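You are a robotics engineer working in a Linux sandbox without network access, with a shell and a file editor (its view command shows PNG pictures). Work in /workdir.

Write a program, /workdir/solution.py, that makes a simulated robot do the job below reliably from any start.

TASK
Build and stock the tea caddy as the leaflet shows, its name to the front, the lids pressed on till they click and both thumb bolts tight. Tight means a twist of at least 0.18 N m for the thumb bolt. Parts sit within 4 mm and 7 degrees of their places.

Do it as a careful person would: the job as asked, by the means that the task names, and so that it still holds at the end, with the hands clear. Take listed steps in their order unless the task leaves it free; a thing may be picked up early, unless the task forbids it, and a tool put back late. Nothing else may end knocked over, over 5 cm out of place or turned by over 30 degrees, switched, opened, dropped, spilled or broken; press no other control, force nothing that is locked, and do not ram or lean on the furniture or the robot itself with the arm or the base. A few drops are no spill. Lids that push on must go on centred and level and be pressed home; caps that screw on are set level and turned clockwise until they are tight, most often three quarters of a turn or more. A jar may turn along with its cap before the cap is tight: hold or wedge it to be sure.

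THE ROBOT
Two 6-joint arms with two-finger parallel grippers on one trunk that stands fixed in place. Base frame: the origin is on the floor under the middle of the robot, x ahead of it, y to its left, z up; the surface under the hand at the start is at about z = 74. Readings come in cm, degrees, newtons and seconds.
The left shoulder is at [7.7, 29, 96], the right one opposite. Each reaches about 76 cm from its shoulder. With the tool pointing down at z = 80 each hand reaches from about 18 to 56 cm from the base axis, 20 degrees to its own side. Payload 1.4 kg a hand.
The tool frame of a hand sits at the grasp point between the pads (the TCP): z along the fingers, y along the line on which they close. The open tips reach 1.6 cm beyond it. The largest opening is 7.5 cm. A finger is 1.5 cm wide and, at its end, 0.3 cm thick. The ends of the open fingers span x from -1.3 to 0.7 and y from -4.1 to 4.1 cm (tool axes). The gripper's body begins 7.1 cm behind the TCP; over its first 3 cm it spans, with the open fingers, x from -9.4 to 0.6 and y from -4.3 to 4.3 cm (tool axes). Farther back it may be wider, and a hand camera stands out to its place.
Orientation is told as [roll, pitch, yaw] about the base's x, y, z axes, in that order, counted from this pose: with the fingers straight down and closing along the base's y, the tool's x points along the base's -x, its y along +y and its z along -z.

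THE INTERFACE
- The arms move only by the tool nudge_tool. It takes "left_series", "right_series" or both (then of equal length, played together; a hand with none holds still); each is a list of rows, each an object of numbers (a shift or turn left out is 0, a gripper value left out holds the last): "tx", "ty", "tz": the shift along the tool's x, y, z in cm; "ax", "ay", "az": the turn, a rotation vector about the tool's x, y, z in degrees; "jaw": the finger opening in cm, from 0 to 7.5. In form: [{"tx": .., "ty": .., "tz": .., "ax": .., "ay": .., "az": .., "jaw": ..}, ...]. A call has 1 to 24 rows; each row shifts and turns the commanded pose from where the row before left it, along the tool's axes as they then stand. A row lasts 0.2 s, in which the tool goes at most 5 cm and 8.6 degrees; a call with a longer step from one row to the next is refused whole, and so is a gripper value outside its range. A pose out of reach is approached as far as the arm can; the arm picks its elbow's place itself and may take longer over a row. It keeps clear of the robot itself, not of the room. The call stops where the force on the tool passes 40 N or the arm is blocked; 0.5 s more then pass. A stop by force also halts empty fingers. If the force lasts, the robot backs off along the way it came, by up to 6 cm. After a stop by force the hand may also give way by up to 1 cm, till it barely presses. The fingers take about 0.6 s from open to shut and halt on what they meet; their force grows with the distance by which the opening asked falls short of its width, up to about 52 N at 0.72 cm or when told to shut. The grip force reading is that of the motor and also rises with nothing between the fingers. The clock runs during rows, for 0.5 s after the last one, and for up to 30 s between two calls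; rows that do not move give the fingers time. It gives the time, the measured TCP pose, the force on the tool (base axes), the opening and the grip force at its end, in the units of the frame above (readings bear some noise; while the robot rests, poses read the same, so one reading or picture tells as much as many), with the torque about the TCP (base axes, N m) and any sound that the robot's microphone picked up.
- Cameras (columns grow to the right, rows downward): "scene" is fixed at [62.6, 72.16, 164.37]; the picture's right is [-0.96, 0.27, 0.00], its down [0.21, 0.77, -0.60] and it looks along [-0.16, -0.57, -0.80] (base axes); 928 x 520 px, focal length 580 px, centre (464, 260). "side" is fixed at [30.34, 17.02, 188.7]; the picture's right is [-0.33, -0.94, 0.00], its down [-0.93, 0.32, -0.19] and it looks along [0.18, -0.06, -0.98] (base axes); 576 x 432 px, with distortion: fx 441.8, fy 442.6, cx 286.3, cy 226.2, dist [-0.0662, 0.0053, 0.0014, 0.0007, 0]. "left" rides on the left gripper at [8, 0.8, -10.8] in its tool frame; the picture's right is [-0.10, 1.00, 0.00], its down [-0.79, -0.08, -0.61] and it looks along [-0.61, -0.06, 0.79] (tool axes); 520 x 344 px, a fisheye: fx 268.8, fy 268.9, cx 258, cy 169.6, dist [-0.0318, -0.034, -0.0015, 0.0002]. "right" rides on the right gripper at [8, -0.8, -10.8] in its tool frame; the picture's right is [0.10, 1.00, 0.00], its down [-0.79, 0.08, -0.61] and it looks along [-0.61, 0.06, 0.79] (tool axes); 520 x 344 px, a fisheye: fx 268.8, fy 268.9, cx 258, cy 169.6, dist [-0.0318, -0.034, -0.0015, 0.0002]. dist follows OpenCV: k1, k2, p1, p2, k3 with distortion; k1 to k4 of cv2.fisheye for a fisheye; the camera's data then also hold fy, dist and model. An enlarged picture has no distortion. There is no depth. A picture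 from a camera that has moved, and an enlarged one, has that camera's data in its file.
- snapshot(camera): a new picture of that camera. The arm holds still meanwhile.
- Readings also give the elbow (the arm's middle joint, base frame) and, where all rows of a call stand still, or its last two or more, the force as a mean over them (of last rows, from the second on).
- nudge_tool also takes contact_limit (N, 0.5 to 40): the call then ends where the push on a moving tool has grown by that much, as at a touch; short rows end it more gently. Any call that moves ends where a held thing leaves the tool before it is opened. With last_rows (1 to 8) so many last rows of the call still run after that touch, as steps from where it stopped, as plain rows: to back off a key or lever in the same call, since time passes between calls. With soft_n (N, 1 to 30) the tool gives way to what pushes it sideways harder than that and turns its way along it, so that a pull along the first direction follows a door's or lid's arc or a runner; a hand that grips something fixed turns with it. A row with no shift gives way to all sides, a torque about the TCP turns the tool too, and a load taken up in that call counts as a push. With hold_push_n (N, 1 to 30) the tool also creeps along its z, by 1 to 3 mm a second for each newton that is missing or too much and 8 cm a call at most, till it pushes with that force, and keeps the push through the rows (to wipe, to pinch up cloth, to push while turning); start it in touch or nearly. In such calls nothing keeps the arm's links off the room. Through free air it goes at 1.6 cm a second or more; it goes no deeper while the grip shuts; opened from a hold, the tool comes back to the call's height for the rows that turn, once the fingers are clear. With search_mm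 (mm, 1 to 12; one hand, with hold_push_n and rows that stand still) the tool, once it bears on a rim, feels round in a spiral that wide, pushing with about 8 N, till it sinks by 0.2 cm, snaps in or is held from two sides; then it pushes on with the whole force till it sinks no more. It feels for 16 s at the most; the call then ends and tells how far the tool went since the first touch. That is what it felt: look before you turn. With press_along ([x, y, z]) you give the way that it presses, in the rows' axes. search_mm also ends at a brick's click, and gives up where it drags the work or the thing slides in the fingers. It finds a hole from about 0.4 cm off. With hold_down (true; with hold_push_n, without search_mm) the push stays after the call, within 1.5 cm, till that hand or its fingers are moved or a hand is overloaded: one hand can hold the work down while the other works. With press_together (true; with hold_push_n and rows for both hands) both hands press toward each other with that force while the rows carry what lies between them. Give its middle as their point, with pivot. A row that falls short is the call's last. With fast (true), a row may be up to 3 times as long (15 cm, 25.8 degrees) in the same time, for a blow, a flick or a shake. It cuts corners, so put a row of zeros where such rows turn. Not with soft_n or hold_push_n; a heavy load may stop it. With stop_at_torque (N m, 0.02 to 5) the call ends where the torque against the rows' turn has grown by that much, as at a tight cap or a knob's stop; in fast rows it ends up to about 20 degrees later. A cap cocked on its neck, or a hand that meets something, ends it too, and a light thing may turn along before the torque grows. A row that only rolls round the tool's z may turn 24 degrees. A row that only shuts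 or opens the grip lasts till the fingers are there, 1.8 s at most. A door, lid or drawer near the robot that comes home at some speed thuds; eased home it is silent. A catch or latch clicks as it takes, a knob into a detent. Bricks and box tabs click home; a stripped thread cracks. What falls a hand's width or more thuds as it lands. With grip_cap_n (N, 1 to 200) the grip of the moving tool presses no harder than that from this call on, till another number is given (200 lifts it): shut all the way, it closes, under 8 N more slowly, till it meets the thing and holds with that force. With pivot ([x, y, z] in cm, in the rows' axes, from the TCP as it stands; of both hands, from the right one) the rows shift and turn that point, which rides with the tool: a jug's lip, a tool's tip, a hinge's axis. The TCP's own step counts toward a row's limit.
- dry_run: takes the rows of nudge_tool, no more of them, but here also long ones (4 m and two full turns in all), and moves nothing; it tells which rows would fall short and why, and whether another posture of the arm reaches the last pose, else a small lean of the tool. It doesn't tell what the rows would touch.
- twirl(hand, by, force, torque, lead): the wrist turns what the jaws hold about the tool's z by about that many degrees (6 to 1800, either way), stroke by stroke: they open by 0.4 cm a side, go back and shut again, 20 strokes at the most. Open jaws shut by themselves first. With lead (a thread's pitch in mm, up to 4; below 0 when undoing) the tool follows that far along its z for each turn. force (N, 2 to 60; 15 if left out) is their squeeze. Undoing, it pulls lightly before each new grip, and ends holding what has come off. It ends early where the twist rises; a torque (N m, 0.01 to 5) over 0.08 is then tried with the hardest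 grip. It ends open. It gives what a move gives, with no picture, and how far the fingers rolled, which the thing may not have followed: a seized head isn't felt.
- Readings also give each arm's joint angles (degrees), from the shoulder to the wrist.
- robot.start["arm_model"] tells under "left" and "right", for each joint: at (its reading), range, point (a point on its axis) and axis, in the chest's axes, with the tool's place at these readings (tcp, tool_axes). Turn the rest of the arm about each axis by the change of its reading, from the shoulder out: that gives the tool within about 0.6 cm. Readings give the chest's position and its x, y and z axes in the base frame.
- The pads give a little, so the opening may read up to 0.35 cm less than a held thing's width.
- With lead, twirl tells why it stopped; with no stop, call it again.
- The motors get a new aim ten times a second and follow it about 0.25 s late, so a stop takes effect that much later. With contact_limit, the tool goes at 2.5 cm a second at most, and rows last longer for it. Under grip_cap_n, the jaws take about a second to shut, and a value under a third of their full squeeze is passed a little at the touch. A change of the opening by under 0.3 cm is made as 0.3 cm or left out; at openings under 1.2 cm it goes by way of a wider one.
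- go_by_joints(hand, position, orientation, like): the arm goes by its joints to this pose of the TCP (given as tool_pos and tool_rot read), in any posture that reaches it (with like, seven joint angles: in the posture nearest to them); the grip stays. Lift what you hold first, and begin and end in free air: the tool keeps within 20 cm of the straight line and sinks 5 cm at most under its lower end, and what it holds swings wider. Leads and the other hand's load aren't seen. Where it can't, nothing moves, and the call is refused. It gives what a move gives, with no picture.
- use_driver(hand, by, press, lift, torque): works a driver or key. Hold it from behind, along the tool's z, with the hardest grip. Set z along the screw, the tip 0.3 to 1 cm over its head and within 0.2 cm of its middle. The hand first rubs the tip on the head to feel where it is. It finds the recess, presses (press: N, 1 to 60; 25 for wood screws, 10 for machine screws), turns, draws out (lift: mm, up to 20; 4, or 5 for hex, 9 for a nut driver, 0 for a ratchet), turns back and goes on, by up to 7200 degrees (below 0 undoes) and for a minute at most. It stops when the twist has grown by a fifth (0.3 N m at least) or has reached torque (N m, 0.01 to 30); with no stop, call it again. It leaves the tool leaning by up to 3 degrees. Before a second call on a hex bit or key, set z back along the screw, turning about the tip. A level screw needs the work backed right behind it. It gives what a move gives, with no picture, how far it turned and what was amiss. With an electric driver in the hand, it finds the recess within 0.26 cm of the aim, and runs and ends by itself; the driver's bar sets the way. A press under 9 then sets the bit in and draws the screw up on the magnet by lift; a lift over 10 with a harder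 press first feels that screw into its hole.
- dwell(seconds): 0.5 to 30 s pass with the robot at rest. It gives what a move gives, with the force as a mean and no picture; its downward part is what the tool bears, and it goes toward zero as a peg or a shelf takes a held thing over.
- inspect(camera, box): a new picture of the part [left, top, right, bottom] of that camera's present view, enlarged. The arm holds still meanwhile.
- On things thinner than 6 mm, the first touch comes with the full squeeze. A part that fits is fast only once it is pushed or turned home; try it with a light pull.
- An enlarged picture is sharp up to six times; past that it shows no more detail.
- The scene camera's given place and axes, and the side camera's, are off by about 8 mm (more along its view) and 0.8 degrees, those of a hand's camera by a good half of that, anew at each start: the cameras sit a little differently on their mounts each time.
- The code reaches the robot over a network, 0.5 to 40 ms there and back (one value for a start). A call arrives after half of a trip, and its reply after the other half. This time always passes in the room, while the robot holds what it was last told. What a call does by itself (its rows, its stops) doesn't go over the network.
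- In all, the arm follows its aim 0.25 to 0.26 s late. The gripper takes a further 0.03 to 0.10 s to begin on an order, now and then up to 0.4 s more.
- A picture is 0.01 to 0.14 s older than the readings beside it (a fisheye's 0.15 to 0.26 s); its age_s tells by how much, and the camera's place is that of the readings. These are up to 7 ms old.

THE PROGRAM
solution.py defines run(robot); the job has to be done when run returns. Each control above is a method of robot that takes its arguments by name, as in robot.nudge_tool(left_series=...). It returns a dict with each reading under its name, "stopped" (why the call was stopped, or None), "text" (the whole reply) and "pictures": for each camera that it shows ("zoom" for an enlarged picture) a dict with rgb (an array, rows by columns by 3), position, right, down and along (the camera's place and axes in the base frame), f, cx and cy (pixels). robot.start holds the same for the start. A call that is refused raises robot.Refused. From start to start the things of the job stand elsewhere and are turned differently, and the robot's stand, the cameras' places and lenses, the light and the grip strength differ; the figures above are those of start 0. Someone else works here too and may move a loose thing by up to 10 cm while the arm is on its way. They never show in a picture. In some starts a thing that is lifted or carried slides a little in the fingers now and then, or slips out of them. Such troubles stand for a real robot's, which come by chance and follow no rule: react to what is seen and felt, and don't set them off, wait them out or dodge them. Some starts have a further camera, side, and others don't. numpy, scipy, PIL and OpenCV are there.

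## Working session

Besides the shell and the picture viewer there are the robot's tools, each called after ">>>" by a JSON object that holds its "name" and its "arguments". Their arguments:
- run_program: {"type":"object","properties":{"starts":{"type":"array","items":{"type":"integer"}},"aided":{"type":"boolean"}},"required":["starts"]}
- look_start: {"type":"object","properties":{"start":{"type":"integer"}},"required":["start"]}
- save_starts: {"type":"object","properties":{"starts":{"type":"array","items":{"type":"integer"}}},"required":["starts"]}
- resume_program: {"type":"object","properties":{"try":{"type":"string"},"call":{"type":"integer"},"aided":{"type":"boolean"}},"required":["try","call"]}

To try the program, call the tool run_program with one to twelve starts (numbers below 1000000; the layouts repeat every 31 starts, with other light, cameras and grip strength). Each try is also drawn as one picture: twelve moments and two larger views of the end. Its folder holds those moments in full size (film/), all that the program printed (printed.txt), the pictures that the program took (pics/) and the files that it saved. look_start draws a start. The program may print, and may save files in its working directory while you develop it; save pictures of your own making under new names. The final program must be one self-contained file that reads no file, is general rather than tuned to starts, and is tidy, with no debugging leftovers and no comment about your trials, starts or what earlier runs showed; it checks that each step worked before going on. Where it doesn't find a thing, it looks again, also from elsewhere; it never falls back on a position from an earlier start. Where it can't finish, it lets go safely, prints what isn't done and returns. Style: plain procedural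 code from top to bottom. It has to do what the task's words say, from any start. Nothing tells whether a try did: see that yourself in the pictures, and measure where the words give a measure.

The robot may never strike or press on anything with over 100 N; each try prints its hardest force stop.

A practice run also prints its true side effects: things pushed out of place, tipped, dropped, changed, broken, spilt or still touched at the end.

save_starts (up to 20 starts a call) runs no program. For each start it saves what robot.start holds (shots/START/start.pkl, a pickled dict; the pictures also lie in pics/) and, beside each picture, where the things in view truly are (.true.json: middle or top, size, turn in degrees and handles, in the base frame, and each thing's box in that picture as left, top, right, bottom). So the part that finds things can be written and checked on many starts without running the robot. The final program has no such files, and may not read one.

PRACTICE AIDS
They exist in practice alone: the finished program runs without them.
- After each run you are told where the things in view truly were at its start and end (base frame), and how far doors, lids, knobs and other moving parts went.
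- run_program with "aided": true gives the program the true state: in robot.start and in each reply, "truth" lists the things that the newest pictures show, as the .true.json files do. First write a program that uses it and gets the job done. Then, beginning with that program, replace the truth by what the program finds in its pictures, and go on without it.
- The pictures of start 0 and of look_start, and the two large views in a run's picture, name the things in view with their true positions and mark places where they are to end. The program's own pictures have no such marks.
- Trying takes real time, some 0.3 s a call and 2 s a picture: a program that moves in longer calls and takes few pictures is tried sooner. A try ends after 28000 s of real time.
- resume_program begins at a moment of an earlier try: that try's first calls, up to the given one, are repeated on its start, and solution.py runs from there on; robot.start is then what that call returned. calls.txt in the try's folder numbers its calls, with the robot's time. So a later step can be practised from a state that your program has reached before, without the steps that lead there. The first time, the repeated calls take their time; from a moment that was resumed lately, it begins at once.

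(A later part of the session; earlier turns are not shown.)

```bash
cd /workdir; ls; wc -l src/*; cat build.sh; cat src/a_head.py src/b_shapes.py
```

```text
__pycache__
both.sh
build.sh
bundle.py
core.py
crop.py
dev.py
e1.py
e2.py
e3.py
e4.py
e5.py
e6.py
ed.py
ev.py
evs.py
kin.py
mock.py
models.py
mont.py
pics
recs.py
replay.py
row.py
runs
shots
solution.py
src
start0
t1.py
t10.py
t11.py
t12.py
t13.py
t14.py
t15.py
t16.py
t17.py
t18.py
t19.py
t2.py
t20.py
t21.py
t22.py
t23.py
t24.py
t25.py
t26.py
t27.py
t28.py
t29.py
t3.py
t30.py
t31.py
t32.py
t33.py
t4.py
t5.py
t6.py
t7.py
t8.py
t9.py
tmp
vis.py
   180 src/a_head.py
   135 src/b_shapes.py
   199 src/c_vision.py
   262 src/d_belief.py
   122 src/e_motion.py
   186 src/f_find.py
   195 src/g_plan.py
   139 src/h_look.py
   342 src/i_handle.py
   102 src/j_bolts.py
    89 src/k_tray.py
    37 src/w_run.py
   122 src/x_dev.py
  2110 total
#!/bin/bash
# build.sh [dev file]: joins the parts into solution.py
cd /workdir; cat src/[a-w]_*.py > core.py
if [ -n "$1" ]; then cat core.py src/x_dev.py "$1" > solution.py; else cp core.py solution.py; fi
"""Builds and stocks the tea caddy.

Every part is tracked by fitting the edges of its model to the pictures. One filter holds the poses of the parts
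together with the errors of the arms and cameras, so each picture also calibrates the robot. Units: cm and degrees.
"""
import functools
import itertools

import cv2
import numpy as np
from scipy.spatial import ConvexHull
from scipy.spatial.transform import Rotation

TABLE = 74.0
UP = np.array([0.0, 0.0, 1.0])
SIDE = {"left": 1, "right": -1}
OTHER = {"left": "right", "right": "left"}
STATE = {}


# ---------------------------------------------------------------- geometry

def rot(v):
    return cv2.Rodrigues(np.radians(np.array(v, float)))[0]


def rvec(R):
    return Rotation.from_matrix(R).as_rotvec(degrees=True)


def frame(p=(0, 0, 0), R=np.eye(3)):
    T = np.eye(4)
    T[:3, :3], T[:3, 3] = R, p
    return T


def inv(T):
    return frame(-T[:3, :3].T @ T[:3, 3], T[:3, :3].T)


def spin(yaw, p=(0, 0, 0)):
    return frame(p, rot([0, 0, yaw]))


def raised(T, height):
    return frame(height * UP) @ T


def screw(x):
    return frame(x[:3], rot(x[3:]))


def between(A, B):
    """The shift and turn from A to B, in A's axes."""
    D = inv(A) @ B
    return np.r_[D[:3, 3], rvec(D[:3, :3])]


def adjoint(T):
    """Turns a small motion in T's own axes into one in the axes that T is given in."""
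    (x, y, z), A = np.radians(T[:3, 3]), np.zeros((6, 6))
    A[:3, :3] = A[3:, 3:] = T[:3, :3]
    A[:3, 3:] = np.array([[0, -z, y], [z, 0, -x], [-y, x, 0]]) @ T[:3, :3]
    return A


def carry(T, P):
    return np.asarray(P, float) @ T[:3, :3].T + T[:3, 3]


def norm(v):
    return np.sqrt(np.einsum("...i,...i", v, v))


def unit(v):
    return v / np.maximum(norm(v), 1e-9)[..., None]


def wrap(angle, period=360):
    return (angle + period / 2) % period - period / 2


def heading(v):
    return np.degrees(np.arctan2(v[1], v[0]))


def lean(T):
    return np.degrees(np.arccos(np.clip(T[2, 2], -1, 1)))


def tool(p, yaw=0, tilt=0, roll=0):
    """A tool pose: fingers down, then tilted forward about the closing line, then turned."""
    return frame(p, rot([0, 0, yaw]) @ rot([0, -tilt, 0]) @ rot([roll, 0, 0]) @ np.diag([-1, 1, -1]))


def tool_angles(T):
    yaw, pitch, roll = Rotation.from_matrix(T[:3, :3] @ np.diag([-1, 1, -1])).as_euler("ZYX", degrees=True)
    return yaw, -pitch, roll


# ---------------------------------------------------------------- arm kinematics

FOOT = np.array([6.0, 30.0, 96.0])
UPPER_ARM, FOREARM, WRIST, ELBOW_KINK = 26.4, 25.225, 7.4, 13.77
WRIST_TO_TCP = np.array([4.4, 0.0, 16.63])
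LOWEST = np.array([-100.0, -60, 17, -87, 3, -117])
HIGHEST = np.array([120.0, 116, 160, 87, 177, 117])


def mirror(T, side):
    M = np.diag([1, SIDE[side], 1, 1])
    return M @ T @ M


def linkage(q):
    """The left arm's shoulder, elbow and two wrist points, and the tool's pose, for these joint angles."""
    turn, pitch, sway, roll = np.radians([-q[0], 90 - q[1] - q[2] - q[3], q[4] - 90, q[5]])
    out, across = np.array([np.cos(turn), np.sin(turn), 0]), np.array([-np.sin(turn), np.cos(turn), 0])
    slopes = np.r_[0, np.radians([90 - q[1], 90 + ELBOW_KINK - q[1] - q[2]]), pitch][:, None]
    ways = out * np.cos(slopes) + UP * np.sin(slopes)
    points = FOOT + np.cumsum(ways * [[2], [UPPER_ARM], [FOREARM], [WRIST]], axis=0)
    z = ways[3] * np.cos(sway) + across * np.sin(sway)
    x, y = out * np.sin(pitch) - UP * np.cos(pitch), across * np.cos(sway) - ways[3] * np.sin(sway)
    R = np.array([x * np.cos(roll) - y * np.sin(roll), x * np.sin(roll) + y * np.cos(roll), z]).T
    return points, frame(points[3] + R @ WRIST_TO_TCP, R)


def forward(q, side):
    return mirror(linkage(q)[1], side)


def inverse(T, side):
    T = mirror(T, side)
    x, z = T[:3, 0], T[:3, 2]
    wrist = T[:3, 3] - T[:3, :3] @ WRIST_TO_TCP - FOOT
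    turn = np.arctan2(wrist[1], wrist[0])
    out, across = np.array([np.cos(turn), np.sin(turn), 0]), np.array([-np.sin(turn), np.cos(turn), 0])
    pitch, sway = np.arctan2(z[2], z @ out), np.arcsin(np.clip(z @ across, -1, 1))
    u, v = wrist @ out - 2 - WRIST * np.cos(pitch), wrist[2] - WRIST * np.sin(pitch)
    bend = np.arccos(np.clip((u * u + v * v - UPPER_ARM ** 2 - FOREARM ** 2) / (2 * UPPER_ARM * FOREARM), -1, 1))
    rise = np.arctan2(v, u) + np.arctan2(FOREARM * np.sin(bend), UPPER_ARM + FOREARM * np.cos(bend))
    x0 = out * np.sin(pitch) - UP * np.cos(pitch)
    y0 = across * np.cos(sway) - (out * np.cos(pitch) + UP * np.sin(pitch)) * np.sin(sway)
    q = np.degrees([-turn, -rise, bend, rise - bend - pitch, sway, np.arctan2(-x @ y0, x @ x0)])
    return wrap(q + [0, 90, ELBOW_KINK, -ELBOW_KINK, 90, 0])


def gravity_load(q):
    """About how hard the arm's weight bends each joint."""
    upper, fore, pitch, sway = np.radians(
        [90 - q[1], 90 + ELBOW_KINK - q[1] - q[2], 90 - q[1] - q[2] - q[3], q[4] - 90])
    wrist = (1 + np.cos(sway)) / 2 * np.cos(pitch)
    elbow = 0.6 * np.cos(fore) + wrist / 4
    return np.array([0, np.cos(upper) + elbow, elbow, wrist, np.sin(sway) * np.sin(pitch), 0])


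def footing(side, errors):
    foot = frame(FOOT * [1, SIDE[side], 1])
    return foot @ screw(errors[12:18]) @ inv(foot)


def true_pose(side, q, errors):
    """Where the tool really is at these readings, given joint offsets, sag, and errors of the foot and the tool."""
    bent = q + errors[:6] + errors[6:12] * gravity_load(q)
    return footing(side, errors) @ forward(bent, side) @ screw(errors[18:])


def joints_for(hand, T):
    """The joint readings at which the hand is really at T."""
    side, errors = hand["side"], hand["on"]["errors"]
    q = bent = inverse(inv(footing(side, errors)) @ T @ inv(screw(errors[18:]) @ hand["local"]), side)
    for _ in range(3):
        q = bent - errors[:6] - errors[6:12] * gravity_load(q)
    return q


def joint_room(q):
    return min((q - LOWEST).min(), (HIGHEST - q).min())


# ---------------------------------------------------------------- models of the parts

COLOUR = {
    "walnut": (0.49, 0.36, 0.29), "beech": (0.95, 0.78, 0.54), "slate": (0.42, 0.46, 0.53),
    "gold": (0.55, 0.43, 0.16), "steel": (0.55, 0.53, 0.52), "hole": (0.12, 0.09, 0.08),
    "brass": (0.72, 0.56, 0.17), "shade": (0.35, 0.27, 0.13),
    "finger": (0.22, 0.23, 0.25), "knob": (0.44, 0.33, 0.24), "label": (1.15, 1.15, 1.1), "unknown": (np.nan,) * 3,
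    "sugar": (1.16, 1.15, 1.15), "coffee": (0.54, 0.35, 0.23), "creamer": (0.35, 0.56, 0.94),
    "cocoa": (1.06, 0.62, 0.26), "black tea": (0.58, 0.5, 0.86), "green tea": (0.42, 0.68, 0.45),
    "camomile": (1.1, 0.9, 0.4), "beaker": (1.06, 0.5, 0.47), "inside": (0.42, 0.12, 0.1), "tea": (0.6, 0.6, 0.58),
}
CARTONS = ("sugar", "coffee", "creamer", "cocoa")
TINS = ("black tea", "green tea", "camomile")
FLOOR, RIM, PITCH, SOCKET, SOCKET_FLOOR, TRAY_WALL = 1.2, 4.0, 5.8, 14.2, 2.8, 6.1
TIN_HEIGHT, POST_HEIGHT, BAR_HEIGHT, BOLT_LENGTH = 7.4, 9.6, 2.0, 12.15
BAR_LEVEL, BAR_RECESS, THREAD_LEVEL = 11.8, 0.6, 2.3
# The holders that parts come in, the parts' places in them, and how deep they sit there.
HOLDERS = {
    "long divider": ("long rack", [frame((0, 0, 0.4))], 0.6),
    "short divider": ("short rack", [spin(90, (x, 0, 0.4)) for x in (-4.2, 0, 4.2)], 0.6),
    "post": ("stand", [frame((x, 0, 0.4)) for x in (-2.8, 2.8)], 2.6),
    "bolt": ("stand", [frame((x, 5.5, 0.4)) for x in (-3, 3)], 9.6),
}
# Sections of a finger from its tip back: z, the two edges in x, and the thickness.
FINGER = ((1.65, -0.58, 0.53, 0.29), (0.3, -1.8, 0.67, 0.43), (-1.2, -2.75, 0.67, 0.7), (-3.2, -4.0, 0.72, 1.47),
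          (-6.3, -8.5, 0.85, 2.5))


def block(x0, x1, y0, y1, z0, z1, colour, edges=True):
    low, high = np.sort([[x0, x1], [y0, y1], [z0, z1]]).T
    corners = np.array(list(itertools.product(*zip(low, high))), float)
    lines = [corners[[i, i | b]] for i in range(8) for b in (1, 2, 4) if edges and not i & b]
    return dict(normals=np.r_[np.eye(3), -np.eye(3)], limits=np.r_[high, -low], radius=0, colour=colour,
                lines=lines, rounds=[], corners=corners)


def drum(radius, z0, z1, colour, x=0, y=0, edges=True):
    corners = np.array(list(itertools.product((x - radius, x + radius), (y - radius, y + radius), (z0, z1))))
    return dict(normals=np.array([UP, -UP]), limits=np.array([z1, -z0]), radius=radius, centre=np.array([x, y]),
                colour=colour, lines=[], rounds=[(x, y, radius, z0, z1)] if edges else [], corners=corners)


def wedge(corners, colour, lines=()):
    corners = np.array(corners, float)
    planes = np.unique(ConvexHull(corners).equations.round(6), axis=0)
    return dict(normals=planes[:, :3], limits=-planes[:, 3], radius=0, colour=colour,
                lines=[corners[list(line)] for line in lines], rounds=[], corners=corners)


def shape(solids, symmetry=180):
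    """Convex solids in one frame; symmetry is the turn about z after which it looks the same (0 if round)."""
    corners = np.vstack([s["corners"] for s in solids])
    return dict(solids=solids, low=corners.min(0), high=corners.max(0), symmetry=symmetry,
                lines=np.array([line for s in solids for line in s["lines"]]).reshape(-1, 2, 3),
                rounds=[r for s in solids for r in s["rounds"]])


def tray_shape():
    solids = [block(-11.85, 11.85, -6.05, 6.05, 0, FLOOR, "walnut", False)]
    near, far = SOCKET - 1.14, SOCKET + 1.14
    for i in (-1, 1):
        solids += [block(-11.85, 11.85, i * 6.05, i * 6.65, 0, RIM, "walnut"),
                   block(i * 11.85, i * near, -6.65, 6.65, 0, RIM, "walnut"),
                   block(i * far, i * 16.5, -6.65, 6.65, 0, RIM, "walnut"),
                   block(i * near, i * far, -1.14, 1.14, 0, SOCKET_FLOOR, "walnut"),
                   drum(0.33, SOCKET_FLOOR, SOCKET_FLOOR + 0.01, "hole", i * SOCKET)]
        for j in (-1, 1):
            solids += [block(i * near, i * far, j * 1.14, j * 6.65, 0, RIM, "walnut"),
                       block(i * 11.35, i * 11.85, j * 0.32, j * 6.05, FLOOR, RIM, "walnut"),
                       block(i * 0.32, i * (PITCH - 0.32), j * 5.55, j * 6.05, FLOOR, RIM, "walnut"),
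                       block(i * (PITCH + 0.32), i * 11.85, j * 5.55, j * 6.05, FLOOR, RIM, "walnut")]
    return shape(solids)


def part_shapes():
    teeth = [(i * a, i * b) for i in (-1, 1) for a, b in ((0.3, PITCH - 0.3), (PITCH + 0.3, 11.8))]
    shapes = {
        "tray": tray_shape(),
        "long divider": shape([block(-11.8, 11.8, -0.25, 0.25, 0, 1.4, "beech")]
                              + [block(a, b, -0.25, 0.25, 1.4, 2.8, "beech") for a, b in teeth]),
        "short divider": shape([block(-6, 6, -0.25, 0.25, 1.4, 2.8, "beech")]
                               + [block(i * 0.3, i * 6, -0.25, 0.25, 0, 1.4, "beech") for i in (-1, 1)]),
        "long rack": shape([block(-12.45, 12.45, -1.6, 1.6, 0, 1, "slate")]),
        "short rack": shape([block(-6, 6, -6.8, 6.8, 0, 1, "slate")]),
        "stand": shape([block(-4.75, 4.75, y0, y1, 0, top, "slate")
                        for y0, y1, top in ((-2.5, 2, 3), (2, 4, 1), (4, 7, 10))], 360),
        "post": shape([block(-1.1, 1.1, -1.1, 1.1, 0, POST_HEIGHT, "beech"),
                       drum(0.34, POST_HEIGHT, POST_HEIGHT + 0.01, "hole")], 90),
        "bar": shape([block(-16.2, 16.2, -1.7, 1.7, 0, BAR_HEIGHT, "walnut")]
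                     + [drum(0.35, BAR_HEIGHT, BAR_HEIGHT + 0.01, "hole", i * SOCKET) for i in (-1, 1)]),
        "bolt": shape([drum(1.28, BOLT_LENGTH + 0.4, BOLT_LENGTH + 1.43, "gold"),
                       drum(0.78, BOLT_LENGTH, BOLT_LENGTH + 0.4, "gold"), drum(0.25, 0, BOLT_LENGTH, "steel")], 0),
        "lid": shape([drum(2.35, 0.9, 1.1, "gold", edges=False), drum(2.55, 0.65, 0.9, "brass"),
                      drum(0.9, 1.1, 2.4, "knob"), drum(2.15, 0, 0.65, "shade")], 0),
        "beaker": shape([drum(2.55, 0, TIN_HEIGHT, "beaker"), drum(2.2, TIN_HEIGHT, TIN_HEIGHT + 0.01, "inside")], 0),
    }
    for kind in CARTONS:
        shapes[kind] = shape([block(-2.55, 2.55, -2.55, 2.55, 0, 4.6, kind)], 90)
    for kind in TINS:
        shapes[kind] = shape([drum(2.55, 0, TIN_HEIGHT, kind), drum(2.56, 4.5, 6.15, "label"),
                              drum(2.25, TIN_HEIGHT, TIN_HEIGHT + 0.01, "tea", edges=False)], 0)
    return shapes


def finger_section(section, opening, sign, grow=0.0):
    z, back, front, thick = section
    inner, z = opening / 2 - min(grow, 0.05), z + grow
    return [(x, sign * (inner + y), z) for x, y in ((back - grow, 0), (front + grow, 0),
                                                    (front + grow, thick + 2 * grow), (back - grow, 0.3 + 2 * grow))]


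def finger_shape(opening):
    sides, tip = [(i, i + 4) for i in range(4)], [(i, (i + 1) % 4) for i in range(4)]
    return shape([wedge(finger_section(a, opening, sign) + finger_section(b, opening, sign), "finger",
                        sides + (tip if a is FINGER[0] else []))
                  for sign in (-1, 1) for a, b in zip(FINGER[:3], FINGER[1:])])


def gripper_shape(opening):
    """The gripper, a little oversize, as something that hides other things."""
    solids = [wedge(finger_section(a, opening, sign, 0.12) + finger_section(b, opening, sign, 0.12), "unknown")
              for sign in (-1, 1) for a, b in ((FINGER[0], FINGER[2]), (FINGER[2], FINGER[4]))]
    return shape(solids + [block(-9.8, 1.2, -5, 5, -10.3, -5.9, "unknown", False),
                           block(-10, -0.6, -3.8, 3.8, -20, -10.3, "unknown", False),
                           block(6, 10, -2.8, 2.8, -13.5, -8.8, "unknown", False),
                           block(-1, 6, -1.4, 1.4, -13.5, -11.2, "unknown", False)])


SHAPES = part_shapes()
# The plate of the robot's stand, which overhangs the table's edge.
PLATE = dict(T=np.eye(4), shape=shape([block(-8, 16.5, -43, 43, 81.5, 85.7, "unknown", False)]))
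LINKS = [shape([drum(radius, -radius, length + radius, "unknown", edges=False)])
         for radius, length in ((5.5, UPPER_ARM), (4.5, FOREARM), (4.5, WRIST))]
```

```bash
cd /workdir; cat src/c_vision.py src/d_belief.py
```

```text
# ---------------------------------------------------------------- pictures and edges

def white_of(rgb):
    """The colour of the table top, which fills much of a whole picture."""
    pixels = rgb[::4, ::4].reshape(-1, 3).astype(np.float32)
    level = pixels.sum(1)
    low, high = np.percentile(level, [65, 92])
    return np.median(pixels[(level >= low) & (level <= high)], axis=0) + 1


def given_pose(picture):
    u, _, vt = np.linalg.svd(np.c_[picture["right"], picture["down"], picture["along"]])
    return frame(picture["position"], u @ vt)


def make_view(picture, camera):
    light = cv2.GaussianBlur((picture["rgb"] / camera["white"]).astype(np.float32) ** 2, (0, 0), 0.7)
    return dict(camera=camera, light=light, image=np.sqrt(light), lens=picture.get("model"), dist=picture.get("dist"),
                focal=np.array([picture["f"], picture.get("fy", picture["f"])]),
                centre=np.array([picture["cx"], picture["cy"]]) - 0.5, slopes={})


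def project(view, P):
    T, k = view["camera"]["T"], view["dist"]
    Q = (np.asarray(P, float) - T[:3, 3]) @ T[:3, :3]
    if view["lens"] == "fisheye":
        r = np.maximum(np.hypot(Q[..., 0], Q[..., 1]), 1e-9)
        t = np.minimum(np.arctan2(r, Q[..., 2]), 1.35)
        s = t * t
        xy = Q[..., :2] * (t * (1 + s * (k[0] + s * (k[1] + s * (k[2] + s * k[3])))) / r)[..., None]
    else:
        xy = Q[..., :2] / np.maximum(Q[..., 2:], 1e-3)
        if k is not None:
            x, y = xy[..., 0], xy[..., 1]
            s = np.minimum(x * x + y * y, 3)
            g = 1 + s * (k[0] + s * (k[1] + s * k[4]))
            xy = np.stack([x * g + 2 * k[2] * x * y + k[3] * (s + 2 * x * x),
                           y * g + k[2] * (s + 2 * y * y) + 2 * k[3] * x * y], -1)
    return xy * view["focal"] + view["centre"]


def in_picture(view, uv, margin=3):
    height, width = view["image"].shape[:2]
    inside = ((uv > margin) & (uv < np.array([width, height]) - 1 - margin)).all(-1)
    return inside & (norm(uv - view["centre"]) < 0.48 * width - margin) if view["lens"] == "fisheye" else inside


def sample(image, uv):
    return cv2.remap(image, uv.astype(np.float32), None, cv2.INTER_LINEAR, borderMode=cv2.BORDER_REPLICATE)


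def first_hits(solid, eye, rays):
    """How far each ray (a column) goes to a convex solid (infinite if it misses), and the normal there."""
    along = solid["normals"] @ rays + 1e-12
    t = (solid["limits"] - solid["normals"] @ eye)[:, None] / along
    entries = np.where(along < 0, t, -1e9)
    enter, leave = entries.max(0), np.where(along > 0, t, 1e9).min(0)
    normal = solid["normals"][entries.argmax(0)]
    if solid["radius"]:
        e, flat = eye[:2] - solid["centre"], rays[:2]
        a, b = (flat ** 2).sum(0), e @ flat
        root = b * b - a * (e @ e - solid["radius"] ** 2)
        half = np.sqrt(np.maximum(root, 0))
        wall = (-b - half) / a
        leave = np.where(root > 0, np.minimum(leave, (-b + half) / a), -1e9)
        outward = np.c_[(e + (flat * wall).T) / solid["radius"], 0 * wall]
        normal, enter = np.where((wall > enter)[:, None], outward, normal), np.maximum(enter, wall)
    return np.where((enter < leave) & (enter > 0), enter, np.inf), normal


def cast(scene, eye, rays):
    """Depth, place in the scene's list (-1 for the table), colour and normal of what each ray meets first."""
    depth = np.where(rays[:, 2] < -1e-3, (TABLE - eye[2]) / np.minimum(rays[:, 2], -1e-3), 1e4)
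    owner, colour, normals = np.full(len(rays), -1), np.ones((len(rays), 3)), np.tile(UP, (len(rays), 1))
    for number, thing in enumerate(scene):
        R, model = thing["T"][:3, :3], thing["shape"]
        origin, own = (eye - thing["T"][:3, 3]) @ R, R.T @ rays.T + 1e-12
        a, b = (model["low"] - 1e-3 - origin)[:, None] / own, (model["high"] + 1e-3 - origin)[:, None] / own
        near = np.flatnonzero(np.maximum(np.minimum(a, b).max(0), 0) < np.maximum(a, b).min(0))
        for solid in model["solids"] if len(near) else ():
            far, normal = first_hits(solid, origin, own[:, near])
            hit = far < depth[near]
            k = near[hit]
            depth[k], owner[k], colour[k], normals[k] = far[hit], number, COLOUR[solid["colour"]], normal[hit] @ R.T
    return depth, owner, colour, normals


def render(scene, eye, rays):
    """The colour along each ray, and whose it is. Sides are darker than tops; gaps and the table near things too."""
    depth, owner, colour, normals = cast(scene, eye, rays)
    ahead = (eye + rays * depth[:, None] + 0.9 * normals).T
    light, shut_in = 0.6 + 0.4 * np.maximum(normals[:, 2], 0), np.zeros(len(rays), bool)
    for thing in scene:
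        T, model = thing["T"], thing["shape"]
        if model["high"][2] > 1.5 and T[2, 3] < TABLE + 1.5:
            own = T[:3, :3].T @ (ahead - T[:3, 3:])
            gap = np.sqrt(((own - np.clip(own, model["low"][:, None], model["high"][:, None])) ** 2).sum(0))
            light *= 1 - 0.25 * np.exp(-gap / 2.5) * (owner < 0) * (T[2, 3] < TABLE + 0.2)
            shut_in |= (gap == 0) & (owner >= 0) & (model is not SHAPES["stand"])
    metal = np.isin(colour[:, 2], [COLOUR[name][2] for name in ("gold", "brass", "steel")])
    return colour * np.where(metal, 1, light * np.where(shut_in, 0.55, 1))[:, None], owner


def outline(model, eye, gap):
    """Points on a shape's edges, with their directions, in the shape's frame."""
    points, ways, lines = [np.zeros((0, 3))], [np.zeros((0, 3))], list(model["lines"])
    for x, y, r, z0, z1 in model["rounds"]:
        a = np.linspace(0, 2 * np.pi, int(np.clip(6.3 * r / gap, 10, 90)), endpoint=False)
        for z in (z0, z1):
            points.append(np.c_[x + r * np.cos(a), y + r * np.sin(a), z + 0 * a])
            ways.append(np.c_[-np.sin(a), np.cos(a), 0 * a])
        e = eye[:2] - (x, y)
        spread = np.arccos(min(1, r / max(norm(e), 1e-6)))
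        for a in np.arctan2(e[1], e[0]) + np.array([-spread, spread]):
            lines.append([[x + r * np.cos(a), y + r * np.sin(a), z] for z in (z0, z1)])
    lines = np.array(lines)
    count = np.round(norm(lines[:, 1] - lines[:, 0]) / gap + 0.2).astype(int)
    k = np.repeat(np.arange(len(count)), count)
    t = (np.arange(len(k)) - np.repeat(np.cumsum(count) - count, count) + 0.5) / count[k]
    along = lines[k, 1] - lines[k, 0]
    return np.vstack(points + [lines[k, 0] + along * t[:, None]]), np.vstack(ways + [unit(along)])


def edges(view, things, scene):
    """The edges of these things that the view should show, with the step of colour across each."""
    eye, focal = view["camera"]["T"][:3, 3], view["focal"][0]
    parts = []
    for number, thing in enumerate(things):
        T, model = thing["T"], thing["shape"]
        origin = carry(inv(T), eye)
        far = max(norm(origin - (model["low"] + model["high"]) / 2), 10)
        points, ways = outline(model, origin, min(6 * far / focal, 1.0))
        parts.append((points, carry(T, points), ways @ T[:3, :3].T, np.full(len(points), number)))
    local, P, ways, who = [np.concatenate(column) for column in zip(*parts)]
    far, rays = norm(P - eye), unit(P - eye)
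    across = np.cross(rays, ways)
    k = np.flatnonzero(in_picture(view, project(view, P)) & (norm(across) > 0.25))
    k = k[cast(scene, eye, rays[k])[0] > far[k] - 0.05]
    pixel = unit(across[k]) / focal
    seen = render(scene, eye, np.vstack([rays[k] + s * pixel for s in (-2.6, -0.7, 0.7, 2.6)]))[0].reshape(4, -1, 3)
    step, clutter = seen[2] - seen[1], norm(seen[0] - seen[1]) + norm(seen[3] - seen[2])
    keep = (norm(step) > 0.07) & np.isfinite(clutter)
    k, step, clutter, pixel = k[keep], step[keep], clutter[keep], pixel[keep]
    uv = project(view, P[k])
    normal = unit(project(view, P[k] + 0.01 * ways[k]) - uv)[:, ::-1] * (1, -1)
    normal *= np.sign((normal * (project(view, eye + rays[k] + pixel) - uv)).sum(1))[:, None]
    hue = step - 0.5 * step.mean(1, keepdims=True)
    weight = np.minimum(norm(step) / 0.5, 1) * norm(across[k]) * np.where(clutter > 0.3 * norm(step), 0.35, 1)
    # Between two pale greys, or two shades of one hue, shadows decide which side is the brighter.
    ratio = np.log(seen[2, keep] / seen[1, keep])
    shades = (np.ptp(ratio, axis=1) < 0.2) & (np.abs(ratio.mean(1)) < 0.4)
    either = (seen[1:3, keep].min((0, 2)) > 0.7) & (np.ptp(seen[1:3, keep], axis=2).max(0) < 0.08)
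    weight, either = np.where(shades & ~either, 0.6, 1) * weight, either | shades
    return dict(local=local[k], who=who[k], uv=uv, normal=normal, weight=weight, either=either,
                level=seen[1:3, keep].mean((0, 2)), probe=hue / (hue * step).sum(1)[:, None])


def match(view, found, span):
    """The offset in pixels from each edge to the best fitting step in the picture, and how sure that is."""
    offsets, along = np.arange(-span - 2, span + 3), found["normal"][:, ::-1] * (1, -1)
    light = sum(sample(view["light"], (found["uv"] + s * along)[:, None] + offsets[:, None] * found["normal"][:, None])
                for s in (-1.7, 0, 1.7)) / 3
    level = np.sqrt(light).mean(1, keepdims=True) + 0.01
    light = light / (2 * level) * np.clip(found["level"][:, None, None] / level.mean(2, keepdims=True), 1, 1.8)
    steps = ((light[:, 2:] - light[:, :-2]) * found["probe"][:, None]).sum(2)
    steps = np.where(found["either"][:, None], np.abs(steps), steps)
    middle, offsets = steps[:, 1:-1], offsets[2:-2]
    peak = (middle >= steps[:, :-2]) & (middle > steps[:, 2:]) & (middle > 0.08)
    score = peak * np.minimum(middle, 0.6) * np.exp(-0.5 * (offsets / (0.6 * span + 0.5)) ** 2)
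    i, j = np.arange(len(score)), score.argmax(1)
    a, b, c = steps[i, j], steps[i, j + 1], steps[i, j + 2]
    fine = np.clip(0.5 * (a - c) / np.minimum(a - 2 * b + c, -1e-6), -0.5, 0.5)
    return offsets[j] + fine, peak[i, j] * np.clip(b / 0.3, 0, 1)


def agreement(view, found, P, blur):
    """For each placing P of the edge points, how well the blurred picture bears them out (0 to 1)."""
    if blur not in view["slopes"]:
        image = cv2.GaussianBlur(view["image"], (0, 0), blur)
        view["slopes"][blur] = [cv2.Sobel(image, cv2.CV_32F, a, 1 - a) * float(0.31 * np.hypot(blur, 1))
                                for a in (1, 0)]
    uv, normal = project(view, P), found["normal"]
    gx, gy = [np.einsum("snc,nc->sn", sample(g, uv), found["probe"].astype(np.float32)) for g in view["slopes"][blur]]
    across, along = gx * normal[:, 0] + gy * normal[:, 1], np.abs(gx * normal[:, 1] - gy * normal[:, 0])
    across = np.where(found["either"], np.maximum(across, -0.7 * across), across)
    return np.clip((across - 0.7 * along) / 0.6, 0, 1) @ found["weight"] / found["weight"].sum()


def thinned(found, most):
    total = np.cumsum(found["weight"])
    k = np.unique(np.searchsorted(total, (np.arange(most) + 0.5) / most * total[-1]))
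    return {name: column[k] for name, column in found.items()}


def edge_points(things, found):
    T = np.array([thing["T"] for thing in things])[found["who"]]
    return np.einsum("nij,nj->ni", T[:, :3, :3], found["local"]) + T[:, :3, 3]


# ---------------------------------------------------------------- the filter: where everything is, and how surely

ARM_DOUBT = np.r_[[2.5] * 6, 0, [1.0] * 4, 0, [0.7] * 3, [0.7] * 3, [0.08] * 3, [0.5] * 3]
VIEW_DOUBT = np.array([0.3, 0.3, 0.3, 0.5, 0.5, 0.5])
HAND_DOUBT = np.array([0.1, 0.1, 0.1, 0.22, 0.22, 0.22])
LOOK_DOUBT = np.array([0.1, 0.1, 0.1, 0.35, 0.35, 0.35])


def new_body(kind, local, on=None, size=6, **more):
    """Adds something with a pose to the filter. It rides on another body, or stands in the room."""
    first = len(STATE["drift"])
    STATE["cov"], STATE["drift"] = np.pad(STATE["cov"], (0, size)), np.pad(STATE["drift"], (0, size))
    body = dict(kind=kind, local=local, on=on, rows=slice(first, first + size), **more)
    STATE["bodies"].append(body)
    refresh()
    return body


def refresh():
    """Works out each body's pose in the room, and how that moves with the filter's numbers."""
    done = set()

    def update(body):
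        if id(body) in done:
            return
        done.add(id(body))
        parent = body["on"]
        if parent:
            update(parent)
        if "errors" in body:
            body["local"] = true_pose(body["side"], body["q"], body["errors"])
        body["T"] = parent["T"] @ body["local"] if parent else body["local"]
        body["moves"] = parent["moves"].copy() if parent else np.zeros((6, len(STATE["drift"])))
        body["moves"][:, body["rows"]] = adjoint(body["T"]) @ body.get("effects", np.eye(6))

    for body in STATE["bodies"]:
        update(body)


def loosen(body, doubt, about=None):
    """Adds doubt about a body's pose: shifts and turns in the axes of the pose about (its own if left out)."""
    A = np.diag(doubt) if about is None else adjoint(inv(body["T"]) @ about) * doubt
    STATE["cov"][body["rows"], body["rows"]] += A @ A.T


def put(body, T, on, doubt, about=None):
    """Forgets what was known of a body and sets it anew."""
    body["on"], body["local"] = on, inv(on["T"]) @ T if on else T
    STATE["cov"][body["rows"]] = 0
    STATE["cov"][:, body["rows"]] = 0
    refresh()
    loosen(body, doubt, about)


def sliding(shift, turn):
    """The doubt about something that stands on a level surface."""
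    return np.array([shift, shift, 0, 0, 0, turn])


def advance(step):
    for body in STATE["bodies"]:
        if "errors" in body:
            body["errors"] = body["errors"] + step[body["rows"]]
        else:
            body["local"] = body["local"] @ screw(step[body["rows"]])
    STATE["drift"] = STATE["drift"] + step
    refresh()


def remember():
    return STATE["cov"].copy(), STATE["drift"], [dict(body) for body in STATE["bodies"]]


def recall(memory):
    STATE["cov"], STATE["drift"] = memory[0].copy(), memory[1]
    for body, copy in zip(STATE["bodies"], memory[2]):
        body.update(copy)


def seek(views, things, scene):
    """Tries poses of the things (as one piece) in the views, as far as the doubt goes, and takes the best."""
    shown = [(view, edges(view, things, scene)) for view in views]
    shown = [(view, thinned(found, 160)) for view, found in shown if len(found["uv"]) >= 10]
    if not shown:
        return
    points = [edge_points(things, found) for _, found in shown]
    middle = points[0].mean(0)
    link = adjoint(frame(-middle)) @ (things[0]["moves"] - shown[0][0]["camera"]["moves"])
    values, axes = np.linalg.eigh(link @ STATE["cov"] @ link.T)
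    sigmas = np.sqrt(np.maximum(values, 1e-10))
    random = np.random.default_rng(0)

    def placings(P, X):
        motion = (X * sigmas) @ axes.T
        turned = (P - middle) @ Rotation.from_rotvec(motion[:, 3:], degrees=True).as_matrix().transpose(0, 2, 1)
        return turned + middle + motion[:, None, :3]

    reach = [norm(np.median(norm(project(view, placings(P, np.eye(6))) - project(view, P)), axis=1))
             for (view, _), P in zip(shown, points)]
    if max(reach) < 2:
        return
    X, width = 1.25 * random.normal(size=(2500, 6)), 0.5
    for _ in range(5):
        score = np.mean([agreement(view, found, placings(P, X), int(np.clip(round(0.5 * width * pixels), 1, 6)))
                         for (view, found), P, pixels in zip(shown, points, reach)], axis=0)
        best = X[np.argsort(0.006 * (X ** 2).sum(1) - score)[:25]]
        X = np.vstack([best, np.repeat(best, 24, axis=0) + 0.6 * width * random.normal(size=(600, 6))])
        width *= 0.62
    advance(STATE["cov"] @ link.T @ axes @ (best[0] / sigmas))


def fit(views, things, scene, spans=(6, 4, 3)):
    """Brings the models' edges onto the pictures' and updates the filter.

    Gives for each view and thing the weight of the edges that were borne out, and of all that should show: of all
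    edges, and of those that tell the thing's place along its own x.
    """
    size = len(STATE["drift"])
    tally, information = np.zeros((2, len(views), len(things), 2)), np.zeros((size, size))
    for span in spans:
        matched = []
        for number, view in enumerate(views):
            found = edges(view, things, scene)
            if len(found["uv"]):
                matched.append((number, view, found, *match(view, found, span)))
        for _ in range(3):
            information, pull = np.zeros((size, size)), np.zeros(size)
            for number, view, found, offset, sure in matched:
                P, normal, who = edge_points(things, found), found["normal"], found["who"]
                uv = project(view, P)
                miss = offset - ((uv - found["uv"]) * normal).sum(1)
                slope = np.stack([((project(view, P + 0.01 * a) - uv) * normal).sum(1) * 100 for a in np.eye(3)], 1)
                noise = np.hypot(0.5, 0.025 * norm(slope))
                weight = found["weight"] * sure / (2 * noise) ** 2
                weight = weight / (1 + (miss / np.maximum(1.3 * noise, span / 3)) ** 2) ** 2
                rows = np.c_[slope, np.radians(np.cross(P, slope))]
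                for i in np.unique(who):
                    mine, link = who == i, things[i]["moves"] - view["camera"]["moves"]
                    information += link.T @ (rows[mine].T @ (rows[mine] * weight[mine, None])) @ link
                    pull += link.T @ (rows[mine].T @ (weight * miss)[mine])
                borne = found["weight"] * sure * (np.abs(miss) < 2.2 * noise)
                endwise = (unit(slope) * np.array([thing["T"][:3, 0] for thing in things])[who]).sum(1) ** 2
                tally[:, number] = [np.c_[np.bincount(who, w, len(things)), np.bincount(who, w * endwise, len(things))]
                                    for w in (borne, found["weight"])]
            gain = np.linalg.solve(np.eye(size) + STATE["cov"] @ information, STATE["cov"])
            advance(gain @ (pull + information @ STATE["drift"]) - STATE["drift"])
    if information.any():
        STATE["cov"] = (gain + gain.T) / 2
    STATE["drift"] = np.zeros(size)
    return tally


def support(tally):
    """The share of the edges that were borne out; less where the things' ends were not."""
    borne, due = tally.reshape(2, -1, 2).sum(1)
    return min(borne[0] / max(due[0], 1e-6), (borne[1] + 1) / (due[1] + 1) + 0.15)


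def arm_bodies(hand):
    """The gripper and the arm's links, as things that can be in the way."""
    points = linkage(hand["on"]["q"])[0] * [1, SIDE[hand["side"]], 1]
    bodies = [hand]
    for model, a, b in zip(LINKS, points, points[1:]):
        z = unit(b - a)
        x = unit(np.cross(z, [-a[1] + FOOT[1] * SIDE[hand["side"]], a[0] - FOOT[0], 0]))
        bodies.append(dict(T=frame(a, np.c_[x, np.cross(z, x), z]), shape=model))
    return bodies


def known(but=()):
    return [thing for thing in STATE["things"] if thing["known"] and not any(thing is other for other in but)]


def whole_scene(but=()):
    return known(but) + [PLATE] + [body for hand in STATE["hands"].values() for body in arm_bodies(hand)]


def things_of(kind):
    return [thing for thing in STATE["things"] if thing["kind"] == kind]


def call(name, **arguments):
    """Calls the robot, and notes its readings and what it heard."""
    reply = getattr(STATE["robot"], name)(**arguments)
    STATE["heard"] += " ".join(line for line in reply["text"].split("\n") if line.startswith("heard"))
    if name not in ("snapshot", "inspect"):
        take_readings(reply)
    return reply


def take_readings(reply):
    STATE["reply"] = reply
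    for side, hand in STATE["hands"].items():
        roll, pitch, yaw = reply[side + "_tool_rot"]
        arm = hand["on"]
        arm["read"] = tool(reply[side + "_tool_pos"], yaw, -pitch, roll)
        q = inverse(arm["read"], side)
        if np.abs(q - arm["q"]).max() > 0.5:
            T = true_pose(side, q, arm["errors"])
            arm["effects"] = np.array([between(T, true_pose(side, q, arm["errors"] + 0.01 * a)) * 100
                                       for a in np.eye(len(ARM_DOUBT))]).T
        # What the arm's model leaves unexplained changes as the arm moves on.
        kept, rows = np.exp(-norm(q - arm["q"]) / 25), hand["rows"]
        hand["local"], arm["q"] = screw(kept * between(np.eye(4), hand["local"])), q
        STATE["cov"][rows] *= kept
        STATE["cov"][:, rows] *= kept
        loosen(hand, HAND_DOUBT * np.sqrt(1 - kept ** 2))
        if abs(reply[side + "_opening"] - hand["opening"]) > 0.03:
            hand["opening"] = reply[side + "_opening"]
            hand["shape"] = gripper_shape(hand["opening"])
    refresh()


def set_up(robot):
    STATE.clear()
    STATE.update(robot=robot, heard="", bodies=[], things=[], hands={}, cameras={}, cov=np.zeros((0, 0)), drift=np.zeros(0))
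    for side in SIDE:
        size = len(ARM_DOUBT)
        arm = new_body("arm", np.eye(4), size=size, side=side, q=np.zeros(6), errors=np.zeros(size),
                       effects=np.zeros((6, size)))
        loosen(arm, ARM_DOUBT)
        STATE["hands"][side] = new_body("hand", np.eye(4), arm, side=side, opening=-1, holds=None)
    take_readings(robot.start)
    for hand in STATE["hands"].values():
        hand.update(aim=hand["on"]["read"], adrift=True, parked=None)
    for name, picture in robot.start["pictures"].items():
        hand = STATE["hands"].get(name)
        mount = new_body("mount", inv(hand["T"]) @ given_pose(picture) if hand else given_pose(picture), hand)
        loosen(mount, np.repeat([0.45, 0.35] if hand else [0.9, 0.8], 3) * [1, 1, 1 if hand else 1.6, 1, 1, 1])
        camera = new_body("camera", np.eye(4), mount, white=white_of(picture["rgb"]), placed=False)
        camera["whole"] = make_view(picture, camera)
        STATE["cameras"][name] = camera
    counts = {"short divider": 3, "lid": 3, "post": 2, "bolt": 2}
    for kind, model in SHAPES.items():
        for _ in range(counts.get(kind, 1)):
            STATE["things"].append(new_body(kind, np.eye(4), shape=model, known=False, lost=False, done=False,
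                                            sunk=HOLDERS[kind][2] if kind in HOLDERS else 0))
    for kind, (holder, places, _) in HOLDERS.items():
        for thing, place in zip(things_of(kind), places):
            thing.update(on=things_of(holder)[0], local=place)


def take_view(name, focus=None):
    """A new picture; with focus (some points), an enlarged one of these, or None if they are out of sight."""
    camera = STATE["cameras"][name]
    # Seen from afar, the things are never quite where the hands found them: such a view gets some freedom of its own.
    middle = np.array([45, 10, TABLE]) if focus is None else focus.mean(0)
    put(camera, camera["on"]["T"], camera["on"], VIEW_DOUBT * (focus is not None or name not in SIDE), frame(middle))
    if focus is None:
        if name in SIDE:
            loosen(STATE["hands"][name], LOOK_DOUBT)
        camera["whole"] = make_view(call("snapshot", camera=name)["pictures"][name], camera)
        return camera["whole"]
    uv = project(camera["whole"], focus)
    if not in_picture(camera["whole"], uv.mean(0), 12):
        return None
    middle, half = (uv.min(0) + uv.max(0)) / 2, np.maximum(np.ptp(uv, axis=0) / 2 + 6, 40)
    size = camera["whole"]["image"].shape[1::-1]
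    box = np.r_[np.maximum(middle - half, 0), np.minimum(middle + half, size)]
    return make_view(call("inspect", camera=name, box=[int(v) for v in box])["pictures"]["zoom"], camera)
```

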